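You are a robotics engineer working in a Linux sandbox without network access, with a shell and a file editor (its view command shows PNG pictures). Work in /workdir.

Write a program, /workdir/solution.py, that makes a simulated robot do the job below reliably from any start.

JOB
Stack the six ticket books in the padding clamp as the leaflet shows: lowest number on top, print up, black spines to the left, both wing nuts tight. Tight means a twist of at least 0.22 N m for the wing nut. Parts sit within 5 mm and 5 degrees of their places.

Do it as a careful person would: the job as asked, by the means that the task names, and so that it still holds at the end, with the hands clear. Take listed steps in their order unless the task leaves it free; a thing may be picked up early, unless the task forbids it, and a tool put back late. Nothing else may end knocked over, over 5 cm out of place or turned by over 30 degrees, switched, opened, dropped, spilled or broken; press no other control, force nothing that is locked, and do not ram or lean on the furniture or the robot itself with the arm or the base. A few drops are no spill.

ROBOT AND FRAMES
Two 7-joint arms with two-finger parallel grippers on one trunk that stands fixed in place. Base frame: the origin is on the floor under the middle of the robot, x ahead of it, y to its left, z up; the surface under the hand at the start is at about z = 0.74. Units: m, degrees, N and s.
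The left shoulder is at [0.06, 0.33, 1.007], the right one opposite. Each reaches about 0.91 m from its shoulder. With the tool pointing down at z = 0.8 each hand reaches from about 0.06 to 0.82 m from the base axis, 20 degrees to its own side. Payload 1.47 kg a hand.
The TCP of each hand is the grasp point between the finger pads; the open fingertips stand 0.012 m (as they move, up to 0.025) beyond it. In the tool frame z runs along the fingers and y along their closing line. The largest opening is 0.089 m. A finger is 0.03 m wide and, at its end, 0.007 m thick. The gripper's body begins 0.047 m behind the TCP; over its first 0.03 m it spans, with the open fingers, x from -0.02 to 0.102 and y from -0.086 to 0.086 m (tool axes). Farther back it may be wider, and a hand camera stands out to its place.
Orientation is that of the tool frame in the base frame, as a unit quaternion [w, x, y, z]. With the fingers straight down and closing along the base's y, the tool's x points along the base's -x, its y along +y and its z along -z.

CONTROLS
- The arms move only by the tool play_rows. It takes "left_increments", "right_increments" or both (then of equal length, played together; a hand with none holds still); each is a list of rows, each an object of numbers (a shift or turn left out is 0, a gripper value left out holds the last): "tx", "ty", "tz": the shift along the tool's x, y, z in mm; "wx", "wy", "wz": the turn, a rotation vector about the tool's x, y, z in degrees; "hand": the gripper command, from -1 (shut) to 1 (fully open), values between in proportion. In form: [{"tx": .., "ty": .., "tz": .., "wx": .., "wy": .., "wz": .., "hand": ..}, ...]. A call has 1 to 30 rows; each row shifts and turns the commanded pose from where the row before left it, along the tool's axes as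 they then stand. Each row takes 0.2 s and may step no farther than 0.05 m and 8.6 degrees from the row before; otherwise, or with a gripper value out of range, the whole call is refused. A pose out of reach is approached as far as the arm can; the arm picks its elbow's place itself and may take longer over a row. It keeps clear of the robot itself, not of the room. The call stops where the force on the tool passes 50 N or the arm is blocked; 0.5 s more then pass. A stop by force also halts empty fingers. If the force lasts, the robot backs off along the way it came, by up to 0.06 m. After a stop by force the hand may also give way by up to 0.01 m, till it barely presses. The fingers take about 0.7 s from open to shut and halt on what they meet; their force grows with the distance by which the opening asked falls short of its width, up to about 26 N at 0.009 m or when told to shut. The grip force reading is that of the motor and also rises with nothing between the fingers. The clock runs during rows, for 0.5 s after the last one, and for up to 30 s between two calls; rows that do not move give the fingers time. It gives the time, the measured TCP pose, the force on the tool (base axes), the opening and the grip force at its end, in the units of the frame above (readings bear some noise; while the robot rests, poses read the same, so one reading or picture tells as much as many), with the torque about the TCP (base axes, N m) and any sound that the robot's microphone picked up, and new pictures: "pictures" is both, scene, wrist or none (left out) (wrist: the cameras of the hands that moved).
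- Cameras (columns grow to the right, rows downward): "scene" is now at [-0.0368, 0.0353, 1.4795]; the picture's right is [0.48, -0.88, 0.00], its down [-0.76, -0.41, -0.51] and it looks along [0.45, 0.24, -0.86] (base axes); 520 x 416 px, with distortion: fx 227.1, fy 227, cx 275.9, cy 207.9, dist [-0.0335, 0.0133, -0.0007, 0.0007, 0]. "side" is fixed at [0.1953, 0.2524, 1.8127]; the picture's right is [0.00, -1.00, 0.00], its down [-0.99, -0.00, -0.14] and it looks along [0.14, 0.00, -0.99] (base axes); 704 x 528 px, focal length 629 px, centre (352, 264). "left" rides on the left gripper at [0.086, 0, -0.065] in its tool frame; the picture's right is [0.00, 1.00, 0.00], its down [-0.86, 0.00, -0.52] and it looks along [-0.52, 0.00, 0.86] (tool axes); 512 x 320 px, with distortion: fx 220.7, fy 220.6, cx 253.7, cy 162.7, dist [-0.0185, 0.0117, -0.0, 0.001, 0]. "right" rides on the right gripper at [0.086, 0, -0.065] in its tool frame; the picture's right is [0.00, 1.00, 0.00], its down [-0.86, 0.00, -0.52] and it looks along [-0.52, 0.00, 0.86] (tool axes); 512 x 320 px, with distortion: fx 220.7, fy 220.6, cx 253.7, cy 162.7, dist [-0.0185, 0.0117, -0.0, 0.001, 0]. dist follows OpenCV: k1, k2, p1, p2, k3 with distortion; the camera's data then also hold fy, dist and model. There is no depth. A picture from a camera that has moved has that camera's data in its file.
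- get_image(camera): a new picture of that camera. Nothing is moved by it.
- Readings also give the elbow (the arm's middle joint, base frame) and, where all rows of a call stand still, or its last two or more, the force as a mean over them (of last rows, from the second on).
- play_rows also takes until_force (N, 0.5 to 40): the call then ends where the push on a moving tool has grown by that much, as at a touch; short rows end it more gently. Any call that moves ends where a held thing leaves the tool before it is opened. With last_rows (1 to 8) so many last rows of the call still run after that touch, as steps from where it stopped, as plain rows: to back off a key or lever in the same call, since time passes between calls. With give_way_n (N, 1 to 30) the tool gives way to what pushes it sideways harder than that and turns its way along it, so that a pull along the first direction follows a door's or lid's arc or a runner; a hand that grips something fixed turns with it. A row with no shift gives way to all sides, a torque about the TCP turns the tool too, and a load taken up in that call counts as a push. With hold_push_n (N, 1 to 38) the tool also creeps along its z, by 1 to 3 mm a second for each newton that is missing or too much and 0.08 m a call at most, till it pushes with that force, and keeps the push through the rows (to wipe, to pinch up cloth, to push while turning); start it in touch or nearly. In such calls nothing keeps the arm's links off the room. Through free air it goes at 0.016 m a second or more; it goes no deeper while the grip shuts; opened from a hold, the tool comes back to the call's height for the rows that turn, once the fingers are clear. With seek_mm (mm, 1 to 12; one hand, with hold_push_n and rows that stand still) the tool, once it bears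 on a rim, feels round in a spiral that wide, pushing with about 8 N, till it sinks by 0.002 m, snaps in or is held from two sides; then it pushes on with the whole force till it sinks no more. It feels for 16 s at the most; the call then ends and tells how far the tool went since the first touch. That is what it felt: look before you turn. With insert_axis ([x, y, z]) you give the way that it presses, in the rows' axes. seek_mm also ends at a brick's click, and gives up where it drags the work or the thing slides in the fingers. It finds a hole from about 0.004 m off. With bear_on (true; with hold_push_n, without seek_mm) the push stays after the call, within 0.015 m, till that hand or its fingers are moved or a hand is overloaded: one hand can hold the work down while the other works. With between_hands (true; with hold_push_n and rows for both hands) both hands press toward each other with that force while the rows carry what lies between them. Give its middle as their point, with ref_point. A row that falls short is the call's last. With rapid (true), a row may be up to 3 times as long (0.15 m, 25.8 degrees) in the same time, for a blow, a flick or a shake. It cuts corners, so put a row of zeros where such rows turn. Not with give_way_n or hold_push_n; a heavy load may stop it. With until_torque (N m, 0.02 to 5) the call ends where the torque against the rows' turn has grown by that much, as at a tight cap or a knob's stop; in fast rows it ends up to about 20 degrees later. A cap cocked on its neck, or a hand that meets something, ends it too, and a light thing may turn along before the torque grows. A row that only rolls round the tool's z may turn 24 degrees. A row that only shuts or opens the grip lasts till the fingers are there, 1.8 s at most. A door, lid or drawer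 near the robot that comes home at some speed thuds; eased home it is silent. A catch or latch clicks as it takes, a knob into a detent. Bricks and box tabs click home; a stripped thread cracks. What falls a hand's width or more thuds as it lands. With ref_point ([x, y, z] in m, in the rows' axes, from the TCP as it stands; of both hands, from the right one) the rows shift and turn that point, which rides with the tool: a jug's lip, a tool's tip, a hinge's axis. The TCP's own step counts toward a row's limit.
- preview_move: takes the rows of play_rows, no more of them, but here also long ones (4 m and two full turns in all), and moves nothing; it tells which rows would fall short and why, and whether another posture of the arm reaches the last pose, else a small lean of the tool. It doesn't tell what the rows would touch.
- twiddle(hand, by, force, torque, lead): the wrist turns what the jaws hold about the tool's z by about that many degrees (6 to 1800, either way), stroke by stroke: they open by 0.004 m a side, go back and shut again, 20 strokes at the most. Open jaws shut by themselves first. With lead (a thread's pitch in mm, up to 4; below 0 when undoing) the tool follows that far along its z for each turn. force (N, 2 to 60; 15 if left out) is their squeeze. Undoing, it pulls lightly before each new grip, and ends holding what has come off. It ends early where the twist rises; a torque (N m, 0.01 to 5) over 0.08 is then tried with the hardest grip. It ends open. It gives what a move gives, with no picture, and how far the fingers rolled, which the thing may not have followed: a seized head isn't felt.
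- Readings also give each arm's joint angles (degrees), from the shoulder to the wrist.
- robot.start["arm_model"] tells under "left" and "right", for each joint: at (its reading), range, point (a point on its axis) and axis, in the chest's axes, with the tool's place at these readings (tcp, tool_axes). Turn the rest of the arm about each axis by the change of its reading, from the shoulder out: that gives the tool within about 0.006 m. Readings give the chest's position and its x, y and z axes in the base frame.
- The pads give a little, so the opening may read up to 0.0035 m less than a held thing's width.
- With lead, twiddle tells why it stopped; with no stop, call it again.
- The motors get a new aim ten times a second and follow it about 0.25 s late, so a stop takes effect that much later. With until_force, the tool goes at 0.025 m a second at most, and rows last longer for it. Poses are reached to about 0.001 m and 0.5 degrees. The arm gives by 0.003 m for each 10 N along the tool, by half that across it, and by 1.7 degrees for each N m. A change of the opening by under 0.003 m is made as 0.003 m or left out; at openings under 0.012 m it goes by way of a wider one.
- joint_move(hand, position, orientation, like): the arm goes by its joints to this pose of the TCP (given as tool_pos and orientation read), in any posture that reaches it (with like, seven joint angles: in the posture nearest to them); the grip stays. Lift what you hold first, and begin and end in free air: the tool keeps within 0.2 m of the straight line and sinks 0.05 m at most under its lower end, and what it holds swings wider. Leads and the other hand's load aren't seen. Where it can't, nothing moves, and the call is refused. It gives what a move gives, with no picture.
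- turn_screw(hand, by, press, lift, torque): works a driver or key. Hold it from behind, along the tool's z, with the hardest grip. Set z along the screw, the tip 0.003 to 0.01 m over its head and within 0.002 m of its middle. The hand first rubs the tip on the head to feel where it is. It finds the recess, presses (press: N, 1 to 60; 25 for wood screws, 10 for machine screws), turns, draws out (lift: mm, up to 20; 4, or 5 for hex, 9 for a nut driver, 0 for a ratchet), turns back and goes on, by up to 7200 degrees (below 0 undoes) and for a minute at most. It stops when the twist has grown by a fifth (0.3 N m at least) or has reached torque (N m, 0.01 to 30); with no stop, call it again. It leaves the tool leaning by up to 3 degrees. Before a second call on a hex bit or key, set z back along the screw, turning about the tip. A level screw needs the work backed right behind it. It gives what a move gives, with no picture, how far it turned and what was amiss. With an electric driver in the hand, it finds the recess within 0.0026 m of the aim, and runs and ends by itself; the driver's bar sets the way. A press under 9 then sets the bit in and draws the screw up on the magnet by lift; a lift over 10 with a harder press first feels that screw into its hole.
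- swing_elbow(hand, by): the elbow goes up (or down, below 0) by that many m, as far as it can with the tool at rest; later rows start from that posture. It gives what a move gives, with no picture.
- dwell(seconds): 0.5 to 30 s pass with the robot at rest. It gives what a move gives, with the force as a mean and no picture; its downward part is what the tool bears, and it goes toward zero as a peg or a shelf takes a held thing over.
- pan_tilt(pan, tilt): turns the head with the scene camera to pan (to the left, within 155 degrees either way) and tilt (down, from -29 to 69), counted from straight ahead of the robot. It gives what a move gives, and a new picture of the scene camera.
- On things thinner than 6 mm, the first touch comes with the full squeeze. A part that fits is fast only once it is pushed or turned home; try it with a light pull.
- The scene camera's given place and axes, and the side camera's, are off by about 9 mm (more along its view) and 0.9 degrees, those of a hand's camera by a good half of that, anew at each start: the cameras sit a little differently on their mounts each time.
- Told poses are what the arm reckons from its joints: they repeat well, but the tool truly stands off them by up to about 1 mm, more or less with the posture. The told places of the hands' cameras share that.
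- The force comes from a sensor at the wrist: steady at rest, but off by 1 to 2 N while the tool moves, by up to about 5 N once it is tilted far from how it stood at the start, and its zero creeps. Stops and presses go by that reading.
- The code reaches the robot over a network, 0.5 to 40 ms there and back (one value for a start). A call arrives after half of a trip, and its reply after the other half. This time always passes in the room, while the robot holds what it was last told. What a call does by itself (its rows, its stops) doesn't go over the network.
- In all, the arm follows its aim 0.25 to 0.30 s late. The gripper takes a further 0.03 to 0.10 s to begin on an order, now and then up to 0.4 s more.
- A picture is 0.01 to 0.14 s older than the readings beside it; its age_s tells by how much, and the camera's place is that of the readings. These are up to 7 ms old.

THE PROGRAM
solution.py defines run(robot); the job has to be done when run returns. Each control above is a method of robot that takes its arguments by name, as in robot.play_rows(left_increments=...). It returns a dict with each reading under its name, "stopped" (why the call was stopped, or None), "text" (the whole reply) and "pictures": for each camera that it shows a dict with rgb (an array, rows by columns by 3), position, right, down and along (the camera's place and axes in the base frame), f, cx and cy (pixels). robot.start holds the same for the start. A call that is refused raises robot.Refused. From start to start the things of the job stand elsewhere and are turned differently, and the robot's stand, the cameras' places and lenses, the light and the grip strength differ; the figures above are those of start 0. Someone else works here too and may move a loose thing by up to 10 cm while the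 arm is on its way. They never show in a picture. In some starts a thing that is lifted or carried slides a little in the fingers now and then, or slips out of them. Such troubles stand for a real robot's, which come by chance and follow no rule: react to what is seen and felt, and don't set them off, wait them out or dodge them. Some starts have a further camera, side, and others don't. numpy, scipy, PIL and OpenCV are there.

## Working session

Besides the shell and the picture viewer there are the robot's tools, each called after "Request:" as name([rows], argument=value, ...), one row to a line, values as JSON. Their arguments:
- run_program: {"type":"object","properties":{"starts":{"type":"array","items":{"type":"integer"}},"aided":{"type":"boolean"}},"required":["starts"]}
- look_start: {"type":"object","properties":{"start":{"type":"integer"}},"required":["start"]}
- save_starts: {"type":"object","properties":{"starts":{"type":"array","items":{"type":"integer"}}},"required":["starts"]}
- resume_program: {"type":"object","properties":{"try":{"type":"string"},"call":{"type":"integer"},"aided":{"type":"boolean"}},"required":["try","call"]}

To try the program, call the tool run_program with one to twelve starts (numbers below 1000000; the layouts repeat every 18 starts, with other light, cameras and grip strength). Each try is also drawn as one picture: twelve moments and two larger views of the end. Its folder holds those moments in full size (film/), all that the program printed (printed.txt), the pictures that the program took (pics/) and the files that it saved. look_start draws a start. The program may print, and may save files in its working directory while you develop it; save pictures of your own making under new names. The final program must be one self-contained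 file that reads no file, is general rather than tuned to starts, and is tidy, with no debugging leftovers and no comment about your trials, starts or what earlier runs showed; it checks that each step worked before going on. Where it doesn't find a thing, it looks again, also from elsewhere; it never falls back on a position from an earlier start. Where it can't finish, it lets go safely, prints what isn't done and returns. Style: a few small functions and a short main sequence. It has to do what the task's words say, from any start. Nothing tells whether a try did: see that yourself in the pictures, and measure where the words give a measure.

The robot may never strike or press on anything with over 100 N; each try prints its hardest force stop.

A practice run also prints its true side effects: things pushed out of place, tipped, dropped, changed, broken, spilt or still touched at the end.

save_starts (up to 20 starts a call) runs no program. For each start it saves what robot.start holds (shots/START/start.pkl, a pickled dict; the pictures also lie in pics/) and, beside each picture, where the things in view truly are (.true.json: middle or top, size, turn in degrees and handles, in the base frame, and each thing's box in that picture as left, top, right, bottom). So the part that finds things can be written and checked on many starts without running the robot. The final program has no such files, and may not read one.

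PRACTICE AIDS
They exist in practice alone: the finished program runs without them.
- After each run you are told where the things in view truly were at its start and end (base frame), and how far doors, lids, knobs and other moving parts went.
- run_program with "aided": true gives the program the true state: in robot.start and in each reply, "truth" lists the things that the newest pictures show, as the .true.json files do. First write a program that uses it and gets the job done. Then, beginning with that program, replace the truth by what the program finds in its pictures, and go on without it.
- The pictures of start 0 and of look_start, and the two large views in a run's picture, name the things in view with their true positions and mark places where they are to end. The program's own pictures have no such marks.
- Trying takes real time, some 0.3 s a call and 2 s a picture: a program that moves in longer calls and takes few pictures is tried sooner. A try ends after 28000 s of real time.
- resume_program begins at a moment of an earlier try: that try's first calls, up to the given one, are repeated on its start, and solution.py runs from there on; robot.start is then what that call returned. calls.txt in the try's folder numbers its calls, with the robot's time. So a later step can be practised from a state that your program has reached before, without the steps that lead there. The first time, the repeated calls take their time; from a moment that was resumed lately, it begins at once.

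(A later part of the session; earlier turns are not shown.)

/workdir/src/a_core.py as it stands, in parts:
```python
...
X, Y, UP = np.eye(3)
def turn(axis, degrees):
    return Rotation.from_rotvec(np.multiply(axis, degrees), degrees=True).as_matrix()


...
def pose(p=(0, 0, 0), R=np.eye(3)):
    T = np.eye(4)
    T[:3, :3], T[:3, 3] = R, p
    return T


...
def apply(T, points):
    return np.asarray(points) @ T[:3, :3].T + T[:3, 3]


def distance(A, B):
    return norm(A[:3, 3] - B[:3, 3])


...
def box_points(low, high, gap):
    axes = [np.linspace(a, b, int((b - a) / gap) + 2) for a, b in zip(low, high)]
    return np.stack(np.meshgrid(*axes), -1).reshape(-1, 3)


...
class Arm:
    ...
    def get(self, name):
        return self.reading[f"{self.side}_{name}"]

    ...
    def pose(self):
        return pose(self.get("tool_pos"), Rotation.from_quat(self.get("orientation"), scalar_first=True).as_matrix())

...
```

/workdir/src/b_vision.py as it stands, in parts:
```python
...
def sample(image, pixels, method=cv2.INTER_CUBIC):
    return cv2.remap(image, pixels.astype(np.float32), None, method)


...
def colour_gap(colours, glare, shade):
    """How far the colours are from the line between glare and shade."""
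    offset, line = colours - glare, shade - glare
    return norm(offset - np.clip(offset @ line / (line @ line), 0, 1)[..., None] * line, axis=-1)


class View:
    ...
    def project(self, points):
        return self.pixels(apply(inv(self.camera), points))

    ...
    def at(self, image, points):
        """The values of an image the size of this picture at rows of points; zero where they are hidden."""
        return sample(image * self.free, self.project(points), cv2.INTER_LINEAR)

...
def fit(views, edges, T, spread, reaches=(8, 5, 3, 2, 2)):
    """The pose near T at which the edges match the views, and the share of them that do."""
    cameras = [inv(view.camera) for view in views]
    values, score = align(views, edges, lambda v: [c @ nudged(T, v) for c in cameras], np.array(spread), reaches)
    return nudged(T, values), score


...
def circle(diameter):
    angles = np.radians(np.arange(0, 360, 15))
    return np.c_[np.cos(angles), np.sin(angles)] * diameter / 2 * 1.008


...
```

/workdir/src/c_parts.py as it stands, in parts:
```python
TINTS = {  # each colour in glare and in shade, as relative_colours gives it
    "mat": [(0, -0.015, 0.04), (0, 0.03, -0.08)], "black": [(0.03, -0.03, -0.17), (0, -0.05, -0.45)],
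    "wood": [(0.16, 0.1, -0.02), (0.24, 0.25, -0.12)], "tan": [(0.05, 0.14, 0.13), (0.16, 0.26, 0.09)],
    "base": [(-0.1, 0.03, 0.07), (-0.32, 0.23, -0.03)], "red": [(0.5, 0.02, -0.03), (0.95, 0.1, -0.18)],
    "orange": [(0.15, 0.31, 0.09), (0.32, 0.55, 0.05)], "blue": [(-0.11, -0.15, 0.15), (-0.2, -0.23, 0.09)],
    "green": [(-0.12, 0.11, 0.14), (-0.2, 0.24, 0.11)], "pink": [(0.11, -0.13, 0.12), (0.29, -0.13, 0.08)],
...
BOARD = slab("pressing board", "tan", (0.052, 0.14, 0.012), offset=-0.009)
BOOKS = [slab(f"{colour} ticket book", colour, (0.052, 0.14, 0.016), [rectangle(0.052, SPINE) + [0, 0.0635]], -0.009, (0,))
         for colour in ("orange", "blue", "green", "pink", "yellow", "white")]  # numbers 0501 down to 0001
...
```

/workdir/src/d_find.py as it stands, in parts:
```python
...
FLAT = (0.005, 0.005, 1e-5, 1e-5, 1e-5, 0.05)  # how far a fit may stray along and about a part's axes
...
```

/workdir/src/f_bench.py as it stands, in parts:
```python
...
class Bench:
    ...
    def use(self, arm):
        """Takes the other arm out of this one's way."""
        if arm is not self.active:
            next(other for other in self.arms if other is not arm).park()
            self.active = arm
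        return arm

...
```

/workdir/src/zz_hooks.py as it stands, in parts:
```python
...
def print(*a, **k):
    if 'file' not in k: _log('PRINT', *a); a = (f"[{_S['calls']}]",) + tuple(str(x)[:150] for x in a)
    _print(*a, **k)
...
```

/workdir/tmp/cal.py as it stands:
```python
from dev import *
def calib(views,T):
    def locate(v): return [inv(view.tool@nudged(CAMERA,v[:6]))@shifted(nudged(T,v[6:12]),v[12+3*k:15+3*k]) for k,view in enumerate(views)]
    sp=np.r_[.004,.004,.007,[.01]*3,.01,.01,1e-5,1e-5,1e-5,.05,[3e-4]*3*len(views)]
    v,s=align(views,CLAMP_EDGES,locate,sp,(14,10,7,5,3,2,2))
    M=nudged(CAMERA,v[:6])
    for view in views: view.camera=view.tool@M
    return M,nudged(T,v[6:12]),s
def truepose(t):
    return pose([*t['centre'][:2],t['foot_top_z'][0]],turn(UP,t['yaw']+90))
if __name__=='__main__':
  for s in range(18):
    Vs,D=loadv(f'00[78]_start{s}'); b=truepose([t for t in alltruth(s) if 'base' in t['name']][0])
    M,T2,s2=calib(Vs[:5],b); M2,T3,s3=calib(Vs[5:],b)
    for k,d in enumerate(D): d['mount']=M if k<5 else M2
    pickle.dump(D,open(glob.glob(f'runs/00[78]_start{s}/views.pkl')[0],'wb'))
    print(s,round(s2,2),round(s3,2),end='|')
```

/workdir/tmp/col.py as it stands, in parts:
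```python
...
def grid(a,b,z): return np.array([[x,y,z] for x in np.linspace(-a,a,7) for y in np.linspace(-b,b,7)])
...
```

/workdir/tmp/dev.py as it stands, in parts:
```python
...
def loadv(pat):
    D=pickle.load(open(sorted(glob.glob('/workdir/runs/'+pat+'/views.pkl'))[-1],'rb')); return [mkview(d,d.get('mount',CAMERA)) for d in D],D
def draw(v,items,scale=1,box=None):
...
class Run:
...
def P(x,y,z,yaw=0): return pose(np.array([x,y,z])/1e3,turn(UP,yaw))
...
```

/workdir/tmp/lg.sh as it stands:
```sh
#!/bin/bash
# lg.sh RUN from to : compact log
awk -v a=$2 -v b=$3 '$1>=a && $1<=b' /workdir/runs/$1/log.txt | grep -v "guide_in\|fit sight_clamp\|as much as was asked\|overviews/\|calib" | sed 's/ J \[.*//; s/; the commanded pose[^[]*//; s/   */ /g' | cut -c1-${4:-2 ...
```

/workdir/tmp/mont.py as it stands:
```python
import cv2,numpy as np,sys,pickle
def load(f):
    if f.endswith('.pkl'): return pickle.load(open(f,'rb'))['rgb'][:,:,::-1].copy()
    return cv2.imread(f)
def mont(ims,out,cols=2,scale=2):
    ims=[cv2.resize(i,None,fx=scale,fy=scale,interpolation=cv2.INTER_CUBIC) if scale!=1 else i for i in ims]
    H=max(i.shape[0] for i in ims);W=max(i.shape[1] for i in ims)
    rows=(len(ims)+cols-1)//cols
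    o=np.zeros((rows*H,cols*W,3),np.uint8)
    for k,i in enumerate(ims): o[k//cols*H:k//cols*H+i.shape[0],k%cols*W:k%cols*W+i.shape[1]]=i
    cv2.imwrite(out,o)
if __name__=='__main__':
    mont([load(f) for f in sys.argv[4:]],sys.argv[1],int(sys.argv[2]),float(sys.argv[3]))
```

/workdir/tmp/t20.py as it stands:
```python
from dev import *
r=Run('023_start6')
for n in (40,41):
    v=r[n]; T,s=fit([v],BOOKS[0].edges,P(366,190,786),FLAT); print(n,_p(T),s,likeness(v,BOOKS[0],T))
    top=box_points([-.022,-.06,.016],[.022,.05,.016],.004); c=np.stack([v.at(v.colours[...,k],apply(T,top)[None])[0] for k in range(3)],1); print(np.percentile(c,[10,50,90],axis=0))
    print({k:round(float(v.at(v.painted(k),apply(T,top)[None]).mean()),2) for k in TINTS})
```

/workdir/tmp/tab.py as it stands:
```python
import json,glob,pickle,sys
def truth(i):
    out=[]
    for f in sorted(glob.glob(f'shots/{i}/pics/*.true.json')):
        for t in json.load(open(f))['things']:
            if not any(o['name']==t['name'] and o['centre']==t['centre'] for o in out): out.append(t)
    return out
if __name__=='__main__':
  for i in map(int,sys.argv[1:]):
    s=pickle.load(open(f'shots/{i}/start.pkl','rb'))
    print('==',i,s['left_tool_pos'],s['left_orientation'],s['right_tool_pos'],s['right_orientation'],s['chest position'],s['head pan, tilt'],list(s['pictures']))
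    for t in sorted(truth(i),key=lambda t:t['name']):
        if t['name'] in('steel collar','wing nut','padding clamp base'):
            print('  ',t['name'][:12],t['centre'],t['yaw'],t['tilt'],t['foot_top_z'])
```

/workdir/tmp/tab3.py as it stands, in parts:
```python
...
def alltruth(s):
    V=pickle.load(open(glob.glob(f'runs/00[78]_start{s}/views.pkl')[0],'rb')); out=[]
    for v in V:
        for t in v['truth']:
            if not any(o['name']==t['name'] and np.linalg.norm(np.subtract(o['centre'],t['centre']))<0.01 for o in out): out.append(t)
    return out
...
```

View /workdir/tmp/a.png

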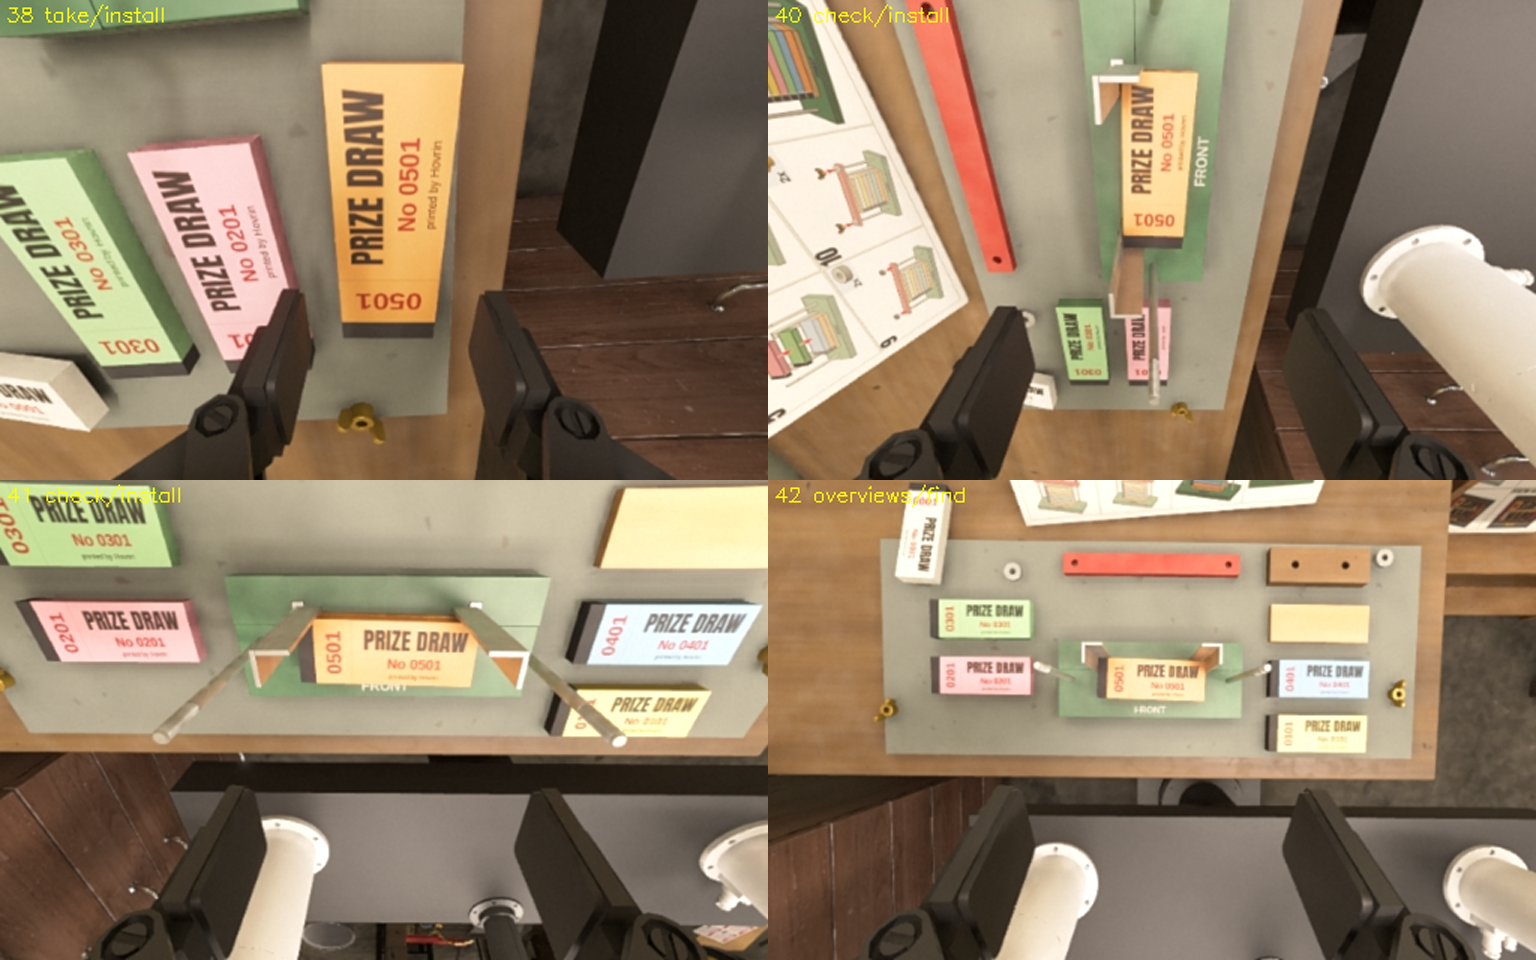

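```bash
cd /workdir && sed -i 's/^from dev import \*/from dev import *\nfrom dev import _p/' tmp/t20.py && python tmp/t20.py; cat tmp/t19.py; cat tmp/tab3.py; ls shots | head -50
```

```text
40 (365.5 189.5 786.0 y-1.7 t0.0) 0.8266633762778125 0.22785291560260806
[[ 0.06  0.13 -0.06]
 [ 0.12  0.17  0.07]
 [ 0.24  0.24  0.09]]
{'mat': 0.0, 'black': 0.0, 'wood': 0.29, 'tan': 0.63, 'base': 0.0, 'red': 0.0, 'orange': 0.03, 'blue': 0.0, 'green': 0.0, 'pink': 0.0, 'yellow': 0.0, 'white': 0.0}
41 (366.1 190.1 786.0 y-1.5 t0.0) 0.6252324791152075 0.1699204043107862
[[ 0.02  0.1  -0.03]
 [ 0.07  0.14  0.07]
 [ 0.2   0.2   0.09]]
{'mat': 0.0, 'black': 0.0, 'wood': 0.33, 'tan': 0.6, 'base': 0.0, 'red': 0.0, 'orange': 0.01, 'blue': 0.0, 'green': 0.0, 'pink': 0.0, 'yellow': 0.04, 'white': 0.0}
from cal import *
def sc(v,k,T): return fit([v],k.edges,T,FLAT,(2,))[1]*likeness(v,k,T)
for s in map(int,sys.argv[1:]):
    Vs,D=loadv(f'00[78]_start{s}'); A=alltruth(s); b=truepose([t for t in A if 'base' in t['name']][0]); v=Vs[0]; t0=time.time()
    o=f'{s}'; mat=find_slabs(v,MAT,TABLE,least=0)[0]
    for kind,h,p,reg in((BASE,MAT_TOP,[0,0],True),(MAT,TABLE,[.045,0],True),(HOLDER,MAT_TOP,[.164,-.235],outside(GRID+.746*UP,mat,MAT.size)<-0.003)):
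        F=find_slabs(v,kind,h,reg,0)
        o+=f' {kind.colour} '+'/'.join(f"{norm(T[:2,3]-b[:2,3]-p)*1e3:.0f}mm{sc(v,kind,T):.2f}" for T in F)
    o+=' |'
    for kind in [BOARD,*BOOKS,BAR]:
        c=[t for t in A if t['name']==kind.name]; o+=' '
        for T in find_slabs(v,kind,MAT_TOP,least=0.03):
            m=apply(T,kind.size[2]/2*UP); t=min(c,key=lambda t:norm(m-t['centre'])); e=norm((m-t['centre'])[:2])*1e3; ey=wrap(heading(T[:3,0])-t['yaw']-90,360 if 'book' in kind.name else 180)
            o+=f"[{kind.colour}:{e:.0f}mm,{ey:.0f}d,{sc(v,kind,T):.2f}]" if e>3 or abs(ey)>3 else f'{sc(v,kind,T):.2f},'
    print(o,f'{time.time()-t0:.0f}s',flush=True)
import sys,pickle,glob
sys.path.insert(0,'tmp')
import numpy as np
from tab import truth
def alltruth(s):
    V=pickle.load(open(glob.glob(f'runs/00[78]_start{s}/views.pkl')[0],'rb')); out=[]
    for v in V:
        for t in v['truth']:
            if not any(o['name']==t['name'] and np.linalg.norm(np.subtract(o['centre'],t['centre']))<0.01 for o in out): out.append(t)
    return out
if __name__=='__main__':
  for s in range(18):
    T=alltruth(s); b=[t for t in T if 'base' in t['name']][0]['centre']
    o=f'{s:2d} base {b[0]:.3f} {b[1]:.3f} |'
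    for t in sorted(T,key=lambda t:t['name']):
        if t['name'] in('steel collar','wing nut'):
            c=t['centre']; o+=f" {t['name'][0]}({c[0]:.2f},{c[1]:.2f},{c[2]:.3f},t{t['tilt']})"
    print(o)
0
1
10
11
12
13
14
15
16
17
2
3
4
5
6
7
8
9
```

```bash
cd /workdir && cat tmp/cal.py | head -30; cat > tmp/t21.py <<'E'
from cal import *
import pickle
rows=[]
def gather(v,s,tag):
    A=alltruth(s%18)
    for k in [BOARD,*BOOKS]:
        for t in [t for t in A if t['name']==k.name]:
            T0=pose(np.array(t['centre'])-k.size[2]/2*UP,turn(UP,t['yaw']+90))
            top=box_points([-.022,-.06,k.size[2]],[.022,.05,k.size[2]],.003)
            if v.at(np.float32(1),apply(T0,top)[None]).mean()<.9: continue
            T,sc=fit([v],k.edges,T0,FLAT)
            if sc<.55 or distance(T,T0)>.012: continue
            c=np.stack([v.at(v.colours[...,j],apply(T,top)[None])[0] for j in range(3)],1)
            paper=np.median(c[c[:,2]>=np.median(c[:,2])],axis=0)
            rows.append((s,tag,k.colour,paper,sc))
for s in range(18):
    Vs,D=loadv(f'00[78]_start{s}')
    for i,v in enumerate(Vs): gather(v,s,f'7/{i}')
for s in (21,22,25,28,29,35):
    Vs,D=loadv(f'020_start{s}')
    for i,v in enumerate(Vs):
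        if D[i].get('tag')!='small': gather(v,s,f'20/{i}')
for s in (0,1,2,3,4,5,6,8,9,10,11,17):
    r=Run(f'023_start{s}')
    for n in r.D:
        if n<=30 or 'take' in r.D[n]['tag']: gather(r[n],s,f'23/{n}')
pickle.dump(rows,open('tmp/papers.pkl','wb')); print(len(rows))
E
time python tmp/t21.py
```

```text
from dev import *
def calib(views,T):
    def locate(v): return [inv(view.tool@nudged(CAMERA,v[:6]))@shifted(nudged(T,v[6:12]),v[12+3*k:15+3*k]) for k,view in enumerate(views)]
    sp=np.r_[.004,.004,.007,[.01]*3,.01,.01,1e-5,1e-5,1e-5,.05,[3e-4]*3*len(views)]
    v,s=align(views,CLAMP_EDGES,locate,sp,(14,10,7,5,3,2,2))
    M=nudged(CAMERA,v[:6])
    for view in views: view.camera=view.tool@M
    return M,nudged(T,v[6:12]),s
def truepose(t):
    return pose([*t['centre'][:2],t['foot_top_z'][0]],turn(UP,t['yaw']+90))
if __name__=='__main__':
  for s in range(18):
    Vs,D=loadv(f'00[78]_start{s}'); b=truepose([t for t in alltruth(s) if 'base' in t['name']][0])
    M,T2,s2=calib(Vs[:5],b); M2,T3,s3=calib(Vs[5:],b)
    for k,d in enumerate(D): d['mount']=M if k<5 else M2
    pickle.dump(D,open(glob.glob(f'runs/00[78]_start{s}/views.pkl')[0],'wb'))
    print(s,round(s2,2),round(s3,2),end='|')
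2649
real	1m2.983s
user	1m2.219s
sys	0m0.880s
```

```bash
cd /workdir && cat > tmp/t22.py <<'E'
from dev import *
import matplotlib; matplotlib.use('Agg'); import matplotlib.pyplot as plt
R=pickle.load(open('tmp/papers.pkl','rb'))
fig,ax=plt.subplots(1,2,figsize=(16,8)); col=dict(tan='brown',orange='orange',blue='b',green='g',pink='m',yellow='y',white='k')
for k,c in col.items():
    p=np.array([r[3] for r in R if r[2]==k]); ax[0].plot(p[:,0],p[:,1],'.',c=c,ms=3); ax[1].plot(p[:,1],p[:,2],'.',c=c,ms=3)
    t=np.array(TINTS[k]); ax[0].plot(t[:,0],t[:,1],'-',c=c); ax[1].plot(t[:,1],t[:,2],'-',c=c)
ax[0].grid(); ax[1].grid(); plt.tight_layout(); plt.savefig('tmp/a.png',dpi=80)
books=list(col)[1:]; bad={}
for s,tag,k,p,sc in R:
    if k=='tan': continue
    g={b:colour_gap(p,*np.float32(TINTS[b])) for b in books}; b=min(g,key=g.get)
    if b!=k: bad.setdefault((s,k,b),[]).append(tag)
print(bad)
E
python tmp/t22.py
```

```text
Traceback (most recent call last):
  File "/workdir/tmp/t22.py", line 2, in <module>
    import matplotlib; matplotlib.use('Agg'); import matplotlib.pyplot as plt
    ^^^^^^^^^^^^^^^^^
ModuleNotFoundError: No module named 'matplotlib'
```

View /workdir/tmp/a.png

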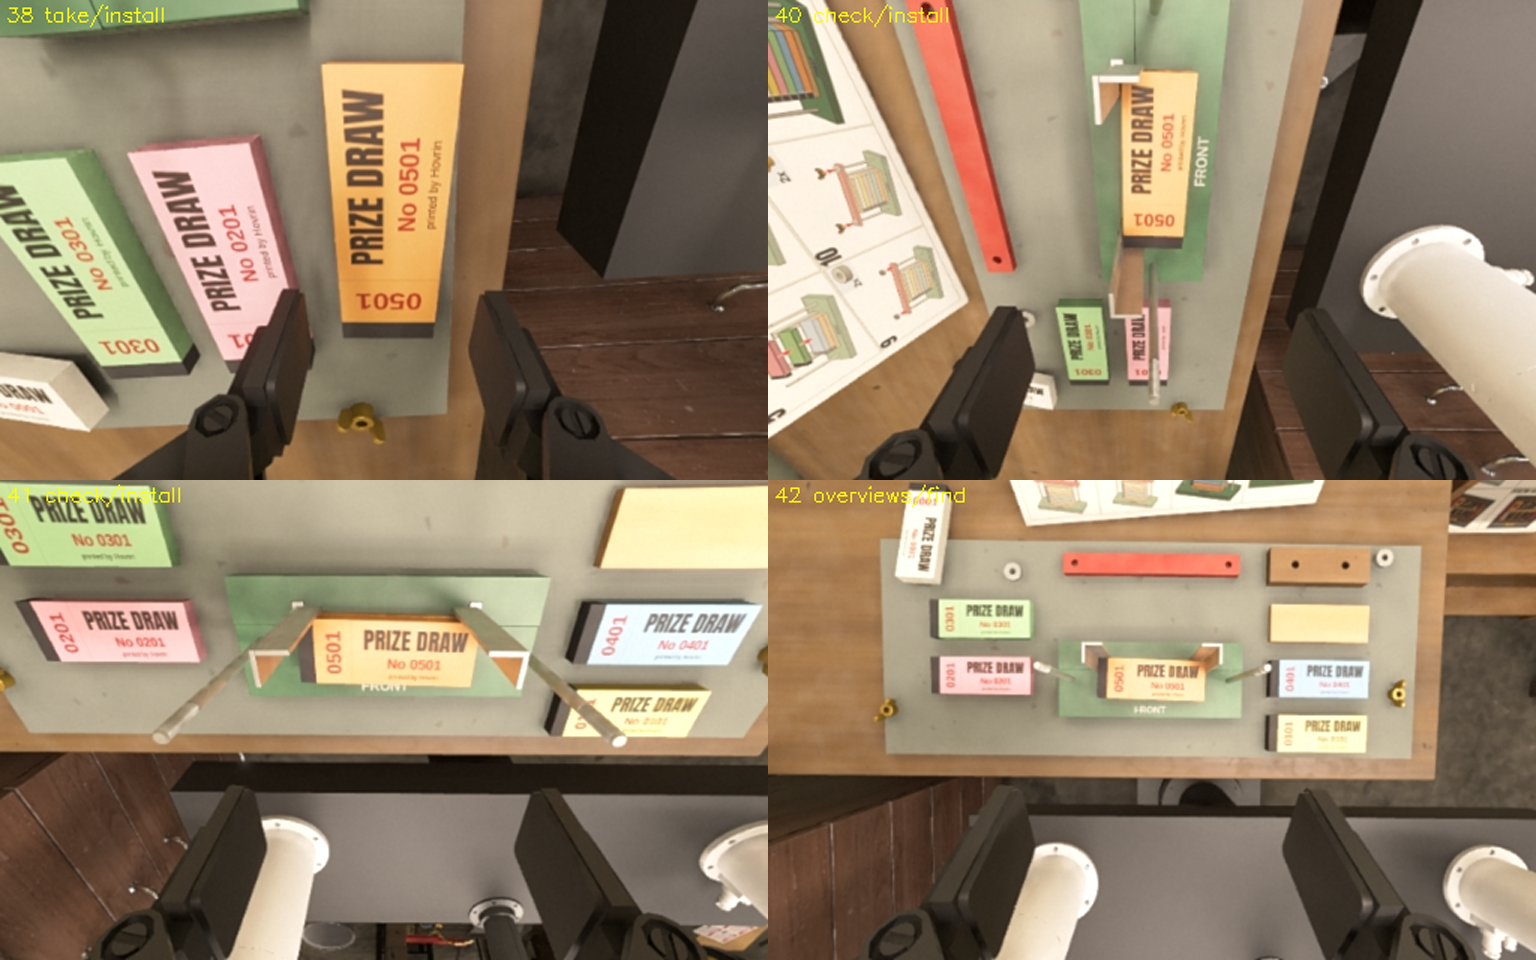

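```bash
cd /workdir && cat > tmp/t22.py <<'E'
from dev import *
R=pickle.load(open('tmp/papers.pkl','rb'))
im=np.full((700,1100,3),255,np.uint8); col=dict(tan=(30,60,120),orange=(0,140,255),blue=(255,0,0),green=(0,160,0),pink=(255,0,255),yellow=(0,200,200),white=(0,0,0))
A=lambda p:(int(250+p[0]*550),int(480-p[1]*550)); B=lambda p:(int(850+(p[2]-.1)*1500),int(480-p[1]*550))
for g in np.arange(-.4,.9,.1):
    cv2.line(im,A([-.45,g]),(1100,A([0,g])[1]),(230,)*3); cv2.line(im,A([g,-.4]),A([g,.9]),(230,)*3) if g<.55 else 0
for k,c in col.items():
    for r in R:
        if r[2]==k: cv2.circle(im,A(r[3]),1,c,-1); cv2.circle(im,B(r[3]),1,c,-1)
    t=np.array(TINTS[k]); cv2.line(im,A(t[0]),A(t[1]),c); cv2.line(im,B(t[0]),B(t[1]),c)
cv2.imwrite('tmp/a.png',im)
books=list(col)[1:]; bad={}
for s,tag,k,p,sc in R:
    if k=='tan': continue
    g={b:colour_gap(p,*np.float32(TINTS[b])) for b in books}; b=min(g,key=g.get)
    if b!=k: bad.setdefault((s,k,b),[]).append(tag)
print(bad)
E
python tmp/t22.py
```

```text
{(4, 'yellow', 'white'): ['23/121'], (6, 'pink', 'white'): ['23/2', '23/5', '23/15'], (6, 'yellow', 'white'): ['23/2', '23/10', '23/15', '23/19', '23/25'], (6, 'white', 'blue'): ['23/10'], (6, 'yellow', 'green'): ['23/12', '23/14', '23/18', '23/30'], (6, 'orange', 'yellow'): ['23/14', '23/15']}
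```

View /workdir/tmp/a.png

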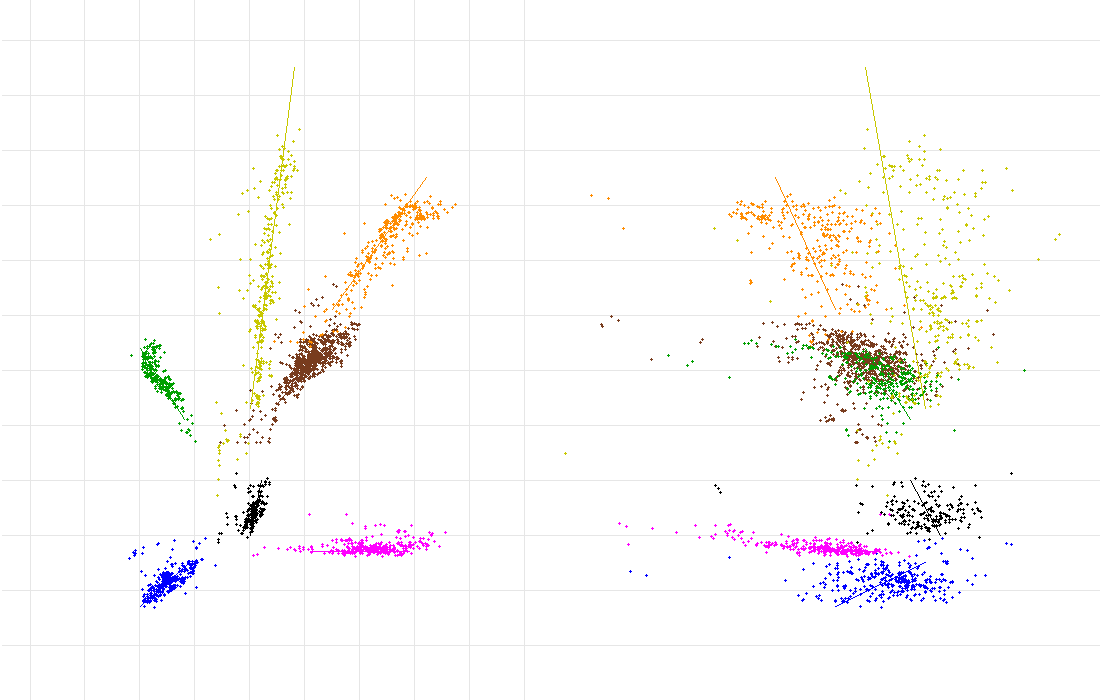

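```bash
cd /workdir && cat > tmp/t23.py <<'E'
from cal import *
import re
out=[]
for s in (0,1,2,4,6,8,9,10,11,17):
    r=Run(f'023_start{s}'); L=open(r.dir+'/log.txt').read().split('\n'); step=None
    for i,l in enumerate(L):
        if ' STEP ' in l: step=l.split('STEP ')[1]
        if 'take/install' in l and 'book' in step:
            n=int(l.split()[3]); f=[float(x) for x in re.findall(r'-?\d+\.\d+',L[i+2].split('take')[1])]
            if f[-1]<.5: continue
            k=[b for b in BOOKS if b.name==step][0]; v=r[n]; T=fit([v],k.edges,P(*f[:4]),FLAT,(3,2))[0]
            out.append((s,5-BOOKS.index(k) if False else 5-[b.name for b in BOOKS].index(step),v,T))
pickle.dump([(s,d,v.image,v.camera,v.focal,v.centre,v.distortion,T) for s,d,v,T in out],open('tmp/hover.pkl','wb'))
g=np.stack(np.meshgrid(np.arange(-.026,.026,.0004),np.arange(.026,.06,.0004)[::-1],[.016]),-1)[:,:,0]
ims=[[np.zeros((85,130,3),np.uint8)]*6 for _ in range(10)]; S=sorted({o[0] for o in out})
for s,d,v,T in out: ims[S.index(s)][d]=sample(v.image,v.project(apply(T,g))).clip(0,255).astype(np.uint8)[:85,:130,::-1]
cv2.imwrite('tmp/a.png',np.vstack([np.hstack(r) for r in ims])); print(len(out))
E
python tmp/t23.py
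```

```text
64
```

View /workdir/tmp/a.png

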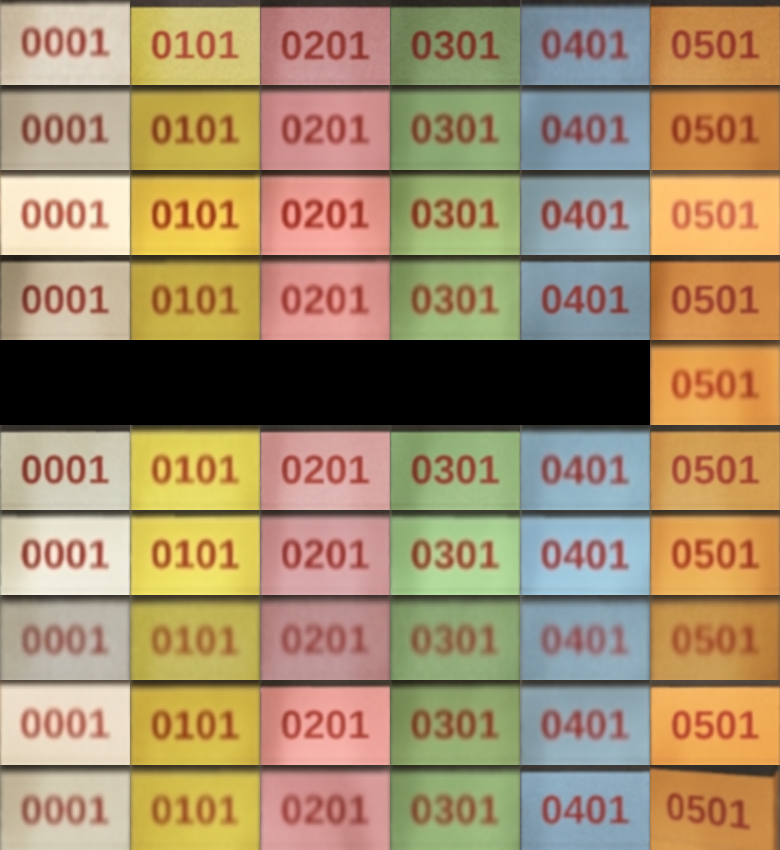

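```bash
cd /workdir && for s in 4 17 11; do echo == $s; n=$(grep "STEP wing" runs/023_start$s/log.txt | awk '{print $1}'); bash tmp/lg.sh 023_start$s $n 9999 190 | grep -v "views_around\| items \|install left\|install right\|roll\|wind\|tighten" | head -42; done
```

```text
== 4
 430 911.3 fit check (467.3 -18.4 906.0 y60.7 t0.0) 0.77
 430 911.3 STEP wing nut
 439 933.6 attitude wing nut (462.3 487.6 749.0 y159.9 t88.9) 0.55
 440 933.6 plan wing nut left cost 1.43 at (462.3 487.6 749.0 y159.9 t88.9) tool (471.7 512.7 768.0 y69.9 t150.0) w0.04 -> ASIDE
 442 941.5 fit take (462.6 487.5 749.3 y160.0 t90.5) 0.55
 442 941.5 fit take (462.5 487.5 749.3 y160.0 t90.5) 0.62
 444 946.5 feel left -0.0 [471. 514.5 768.7] F [-0.1, 0.3, 0.4]
 445 947.7 grip 0.0 F [-0.5, 0.2, 1.0]
 445 947.7 PRINT Trying again: the fingers missed the wing nut
 457 976.2 attitude wing nut (452.4 -268.7 752.0 y-0.1 t2.6) 0.69
 459 976.2 plan wing nut right cost 0.03 at (452.1 -268.3 752.0 y-0.2 t0.0) tool (452.1 -268.3 778.2 y-0.2 t180.0) w0.018 -> (0.0 -108.0 168.0 y120.0 t0.0)
 464 991.9 fit take (452.2 -268.5 752.0 y-0.1 t1.0) 0.70
 464 991.9 fit take (452.1 -268.5 752.0 y0.2 t0.0) 0.74
 466 996.7 feel left -0.5 [ 452.8 -268.3 777.7] F [0.4, 0.0, 0.5]
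 467 997.9 grip 0.0179 F [0.6, -0.1, 0.6]
 469 1002.8 in hand [ 0.6 0.1 -0.3] [0. 1.8 0.1] 0.59
 471 1005.7 feel left 2.3 [466.7 -17.5 945.7] F [0.3, 0.3, 0.7]
 474 1008.4 fit check (467.0 -17.1 920.0 y120.2 t0.0) 0.80
 483 1030.9 attitude wing nut (502.1 479.8 746.9 y-177.2 t74.3) 0.56
 484 1030.9 plan wing nut left cost 1.39 at (502.1 479.8 746.9 y-177.2 t74.3) tool (500.0 509.7 766.7 y92.8 t165.0) w0.04 -> ASIDE
 486 1038.5 fit take (501.3 479.1 749.5 y-178.1 t92.4) 0.55
 486 1038.5 fit take (501.3 479.0 749.3 y-178.1 t92.4) 0.60
 488 1043.9 feel left -0.0 [502.4 520.7 769. ] F [-0.2, 0.2, -0.2]
 489 1045.3 grip 0.0 F [-0.1, 0.1, 0.0]
 489 1045.3 PRINT Trying again: the fingers missed the wing nut
 499 1068.1 attitude wing nut (497.7 479.2 748.6 y0.5 t90.1) 0.55
 500 1068.1 plan wing nut left cost 1.50 at (497.7 479.2 748.6 y0.5 t90.1) tool (497.5 506.4 768.0 y90.5 t150.0) w0.04 -> ASIDE
 502 1075.8 fit take (497.4 478.8 749.5 y-0.6 t92.6) 0.55
 502 1075.8 fit take (497.6 478.8 749.6 y-0.6 t92.6) 0.64
 504 1080.6 feel left 0.3 [497.9 507.2 768.3] F [-0.2, 0.1, -0.1]
 505 1081.9 grip 0.0 F [-0.2, 0.1, -0.2]
 505 1081.9 PRINT Trying again: the fingers missed the wing nut
 516 1107.5 attitude wing nut (457.2 487.4 754.8 y156.1 t128.5) 0.66
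 517 1107.5 plan wing nut left cost 30.20 at (457.2 487.4 754.8 y156.1 t128.5) tool (469.3 514.0 768.7 y66.1 t165.0) w0.04 -> ASIDE
 519 1114.7 fit take (457.2 487.3 755.1 y155.7 t127.9) 0.61
 519 1114.7 fit take (457.8 487.5 755.7 y155.3 t127.9) 0.55
 521 1119.5 feel left 0.4 [470.4 513.9 770.3] F [0.1, -0.1, 0.1]
 522 1120.7 grip 0.0156 F [0.2, 0.2, 0.3]
 522 1120.7 PRINT Trying again: the fingers missed the wing nut
 533 1145.4 attitude wing nut (458.1 486.8 754.6 y156.8 t128.7) 0.67
 534 1145.4 plan wing nut left cost 39.29 at (458.1 486.8 754.6 y156.8 t128.7) tool (469.8 513.6 768.7 y66.8 t165.0) w0.04 -> ASIDE
 536 1152.6 fit take (457.9 486.6 755.2 y156.4 t128.6) 0.60
== 17
 346 719.8 fit check (417.4 196.3 906.0 y-59.8 t0.0) 0.83
 346 719.8 STEP wing nut
 355 739.5 attitude wing nut (365.8 490.5 750.9 y169.5 t94.4) 0.58
 356 739.5 plan wing nut left cost 1.51 at (365.8 490.5 750.9 y169.5 t94.4) tool (371.0 516.5 768.0 y79.5 t150.0) w0.04 -> ASIDE
 358 747.1 fit take (366.1 490.3 750.2 y169.8 t94.6) 0.55
 358 747.1 fit take (366.3 490.2 749.5 y169.8 t94.6) 0.58
 360 751.9 feel left 0.1 [372. 517.1 768.5] F [-0.4, 0.4, 0.4]
 361 753.0 STOP left stopped in row 1 (left hand): the held thing left the tool[0.3715, 0.5172, 0.7684] F [-0.8, 0.5, 1.4] w 0.0
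 361 753.0 grip 0.0 F [-0.8, 0.5, 1.4]
 361 753.0 PRINT Trying again: the fingers missed the wing nut
 372 777.5 attitude wing nut (348.8 481.8 750.6 y-167.7 t95.1) 0.52
 373 777.5 plan wing nut left cost 1.61 at (348.8 481.8 750.6 y-167.7 t95.1) tool (342.7 506.8 766.4 y-77.7 t120.0) w0.04 -> ASIDE
 375 790.3 STOP left stopped in row 15 (left hand): the arm was blocked (forearm on something outside)[0.3364, 0.5634, 0.8497] F [-0.3, 0.1, 0.1] w 0.056
 375 790.3 PRINT Trying again: the left arm was stopped: stopped in row 15 (left hand): the arm was blocked (forearm on something outside)
 386 814.5 attitude wing nut (348.4 482.1 749.6 y11.6 t93.0) 0.54
 387 814.5 plan wing nut left cost 1.56 at (348.4 482.1 749.6 y11.6 t93.0) tool (342.9 507.3 765.9 y-78.4 t120.0) w0.04 -> ASIDE
 390 827.7 fit take (348.5 482.1 750.5 y11.2 t93.5) 0.50
 390 827.7 fit take (348.5 481.9 747.3 y11.4 t93.5) 0.52
 392 832.7 feel left 0.2 [338.2 515.3 769. ] F [-0.4, 0.5, 0.4]
 393 833.8 grip 0.0108 F [-0.2, 0.6, 0.2]
 393 833.8 PRINT Trying again: the fingers missed the wing nut
 404 859.0 attitude wing nut (357.5 481.3 753.2 y-3.1 t100.8) 0.55
 404 859.0 PRINT Trying again: the wing nut is out of reach
== 11
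 370 771.8 fit check (466.3 348.6 906.0 y60.3 t0.0) 0.86
 370 771.8 STEP wing nut
 378 789.5 attitude wing nut (413.1 -157.8 749.1 y160.3 t89.8) 0.62
 380 797.4 plan wing nut right cost 1.50 at (413.1 -157.8 749.1 y160.3 t89.8) tool (404.0 -183.1 768.0 y-109.7 t150.0) w0.04 -> ASIDE
 382 803.0 fit take (413.0 -157.5 749.2 y160.4 t92.2) 0.63
 382 803.0 fit take (413.1 -157.5 749.1 y160.4 t92.2) 0.71
 384 808.0 feel left 0.1 [ 403.9 -184.4 769. ] F [1.3, -0.3, 1.9]
 385 809.1 grip 0.0093 F [4.8, -3.3, 7.3]
 385 809.1 PRINT Trying again: the fingers missed the wing nut
 397 836.5 attitude wing nut (406.5 571.3 752.6 y22.9 t0.6) 0.70
 399 836.5 plan wing nut left cost 0.02 at (406.4 571.3 752.6 y22.9 t0.0) tool (415.6 575.2 778.8 y22.9 t180.0) w0.018 -> (0.0 -108.0 168.0 y-120.0 t0.0)
 403 848.8 fit take (406.6 571.1 753.2 y23.1 t1.9) 0.68
 403 848.8 fit take (405.7 570.7 753.2 y23.2 t0.0) 0.78
 405 853.6 feel left 0.1 [415.7 574.8 779.5] F [-0.2, -0.5, -0.2]
 406 854.8 grip 0.018 F [-0.1, -0.4, 0.0]
 408 860.1 in hand [-0.1 0.8 -0. ] [-0.1 1.1 0. ] 0.59
 410 862.5 feel left 8.3 [463.2 122.4 952.3] F [-0.3, -0.7, 0.5]
 411 867.0 STOP left stopped in row 3 (left hand): it sank and bears again, or is held from two sides[0.4621, 0.1231, 0.9467] F [-0.6, -0.8, 0.2] w 0.018
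 411 867.0 seek [0.4621, 0.1231, 0.9467] ["left joints allow a turn about the tool's z of: [130.0, -260.0]", 'the left tool went since the first touch: [-0.0013, 0.0007, -0.0057]', 'stopped 
 414 869.5 fit check (466.8 132.3 920.0 y-119.4 t0.0) 0.82
 422 888.8 attitude wing nut (386.9 -155.9 754.7 y-10.8 t125.3) 0.65
 424 896.3 plan wing nut right cost 2.68 at (386.9 -155.9 754.7 y-10.8 t125.3) tool (381.8 -182.3 765.0 y79.2 t120.0) w0.04 -> ASIDE
 426 901.9 fit take (386.9 -155.8 755.0 y-10.9 t125.4) 0.61
 426 901.9 fit take (386.6 -155.5 754.6 y-11.0 t125.4) 0.62
 428 906.6 feel left 0.2 [ 381.1 -182. 765.6] F [2.7, -0.3, 2.8]
 429 908.3 grip 0.0399 F [3.0, -0.4, 3.1]
 432 920.3 feel left 0.8 [404.2 41.8 784.5] F [1.6, -0.3, 1.3]
 445 946.3 attitude wing nut (403.4 48.5 752.6 y-3.1 t0.8) 0.76
 447 946.3 plan wing nut left cost 0.02 at (403.2 48.4 752.6 y-3.1 t0.0) tool (413.2 47.9 778.8 y-3.1 t180.0) w0.018 -> (0.0 108.0 168.0 y0.0 t0.0)
 451 956.6 fit take (403.3 48.3 752.7 y-3.1 t0.7) 0.74
 451 956.6 fit take (402.8 48.2 752.7 y-3.0 t0.0) 0.78
 453 961.6 feel left 0.2 [412.7 47.2 779.1] F [-0.3, -0.5, -0.2]
 454 962.5 grip 0.018 F [-0.1, -0.3, -0.3]
 456 965.9 in hand [-0.2 0.9 -1. ] [-0.1 0.4 -0.1] 0.65
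 458 968.2 feel left 8.1 [476.5 348.8 951.5] F [-0.5, -0.5, -0.4]
 459 986.0 seek [0.4747, 0.349, 0.9464] ["left joints allow a turn about the tool's z of: [230.0, -160.0]", 'the left tool went since the first touch: [-0.0008, 0.0005, -0.0004]']
 462 988.5 fit check (465.5 348.2 920.0 y-7.3 t0.0) 0.77
 593 1227.2 STOP left stopped in row 7 (left hand): the torque grew by the amount asked[0.4673, 0.1317, 0.9524] F [-0.9, -0.6, -0.1] w 0.0075
 613 1259.2 STOP left stopped in row 3 (left hand): the torque grew by the amount asked[0.4676, 0.1304, 0.9524] F [-0.4, -1.2, 2.3] w 0.0156
 621 1274.2 STOP left stopped in row 8 (left hand): the torque grew by the amount asked[0.4659, 0.3484, 0.9501] F [-0.4, -0.2, 0.0] w 0.0135
 623 1276.2 PRINT The books are stacked in the clamp and both wing nuts are tight.
```

```bash
cd /workdir && cat > tmp/t24.py <<'E'
from dev import *
for s in range(18):
    T=alltruth(s); b=[t for t in T if 'base' in t['name']][0]['centre']; mx,my=b[0]+.045,b[1]
    o=f'{s:2d} mat {mx:.3f} {my:.3f} |'
    for t in sorted(T,key=lambda t:t['name']):
        if t['name'] in('steel collar','wing nut'):
            c=t['centre']; dx,dy=c[0]-mx,c[1]-my; e=max(abs(dx)-.155,abs(dy)-.39)
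            if t['tilt']>3 or e>-.012: o+=f" {t['name'][0]}({c[0]:.3f},{c[1]:.3f},{c[2]:.3f},t{t['tilt']}, out {'x' if abs(dx)-.155>abs(dy)-.39 else 'y'}{e*1e3:.0f})"
    print(o)
print([t for t in alltruth(4) if t['name']=='wing nut'])
E
python tmp/t24.py; grep -n "take/install" runs/023_start4/log.txt | tail -6 | cut -c1-90;  grep -n "take/install" runs/023_start17/log.txt | tail -3 | cut -c1-90; grep -n "take/install" runs/023_start11/log.txt | tail -4 | cut -c1-90
```

```text
 0 mat 0.412 0.240 | s(0.250,0.092,0.751,t45, out x7)
 1 mat 0.462 0.140 |
 2 mat 0.412 0.140 | s(0.267,0.235,0.756,t0, out x-10) s(0.575,-0.180,0.751,t39, out x8) w(0.323,-0.241,0.763,t0, out y-9)
 3 mat 0.462 0.190 | s(0.306,0.585,0.752,t49, out y5) s(0.507,-0.206,0.751,t46, out y6) w(0.462,0.600,0.749,t90, out y20)
 4 mat 0.512 0.090 | s(0.536,0.486,0.751,t47, out y6) s(0.588,-0.306,0.751,t47, out y6) w(0.466,0.498,0.749,t90, out y18)
 5 mat 0.462 0.240 | s(0.562,-0.145,0.756,t0, out y-5)
 6 mat 0.412 0.190 |
 7 mat 0.412 0.240 | s(0.258,0.114,0.756,t0, out x-1) w(0.364,0.640,0.756,t53, out y10)
 8 mat 0.412 0.240 | s(0.267,0.601,0.756,t0, out x-10)
 9 mat 0.462 0.190 | s(0.347,0.586,0.752,t49, out y6) w(0.406,-0.198,0.763,t0, out y-2)
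10 mat 0.512 0.190 | s(0.598,0.588,0.751,t41, out y8) s(0.675,-0.068,0.751,t42, out x8) w(0.473,0.597,0.749,t90, out y17) w(0.465,-0.213,0.753,t23, out y13)
11 mat 0.512 0.240 | s(0.440,0.642,0.752,t90, out y12) w(0.416,-0.168,0.749,t90, out y18)
12 mat 0.412 0.290 |
13 mat 0.462 0.290 | s(0.615,0.635,0.756,t0, out x-2)
14 mat 0.512 0.190 | s(0.362,0.087,0.756,t0, out x-5)
15 mat 0.462 0.190 | s(0.496,-0.191,0.756,t0, out y-9) w(0.471,0.589,0.751,t0, out y9)
16 mat 0.412 0.240 |
17 mat 0.462 0.090 | s(0.497,0.475,0.756,t0, out y-5) s(0.451,-0.294,0.756,t0, out y-6) w(0.368,0.502,0.749,t90, out y22) w(0.385,-0.321,0.748,t127, out y21)
[{'name': 'wing nut', 'centre': [0.466, 0.498, 0.749], 'size': [0.04, 0.018, 0.021], 'yaw': 160.0, 'tilt': 90, 'foot_top_z': [0.733, 0.765]}, {'name': 'wing nut', 'centre': [0.452, -0.268, 0.763], 'size': [0.04, 0.018, 0.021], 'yaw': 0.0, 'tilt': 0, 'foot_top_z': [0.752, 0.773]}]
408: 442  941.5    view 121 take/install left yaw 70 lean 30 [482.3 541.5 819.7] J [-166  
424: 464  991.9    view 127 take/install right yaw -0 lean 0 [ 452.1 -268.3  838.6] J [-82
443: 486 1038.5    view 134 take/install left yaw 93 lean 15 [499.2 525.2 825. ] J [-49  1
457: 502 1075.8    view 139 take/install left yaw 91 lean 30 [497.2 537.1 820.1] J [-45  2
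471: 519 1114.7    view 144 take/install left yaw 66 lean 15 [475.6 527.7 826.7] J [-55  2
485: 536 1152.6    view 149 take/install left yaw 67 lean 15 [476.1 527.7 826.4] J [-68  2
311: 336  703.8    view 92 take/install left yaw -11 lean 0 [507.9 472.2 836.7] J [ 28  15
331: 358  747.1    view 99 take/install left yaw 79 lean 30 [376.2 545.7 820.1] J [  4  23
356: 390  827.7    view 108 take/install left yaw -79 lean 60 [333.2 557.9 794.9] J [ -40 
356: 382  803.0    view 112 take/install right yaw -110 lean 30 [ 394.1 -210.2  820.8] J [
372: 403  848.8    view 118 take/install left yaw 23 lean 0 [414.9 574.7 837.8] J [-115   
393: 426  901.9    view 125 take/install right yaw 79 lean 60 [ 371.9 -232.5  794.6] J [  
411: 451  956.6    view 132 take/install left yaw -3 lean 0 [413.   47.7 838.8] J [-36  32
```

```bash
cd /workdir && cat > tmp/t25.py <<'E'
from dev import *
ims=[]
for s,ns,c in ((4,(118,119,120,121),(.465,.497,.749)),(17,(96,97,98,99),(.368,.502,.749)),(11,(109,110,111,112),(.416,-.168,.749))):
    r=Run(f'023_start{s}')
    for n in ns: ims.append(draw(r[n],[],3,(c,110)))
cv2.imwrite('tmp/a.png',np.vstack([np.hstack(ims[i:i+4]) for i in (0,4,8)]))
E
python tmp/t25.py
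```

```text
(no output)
```

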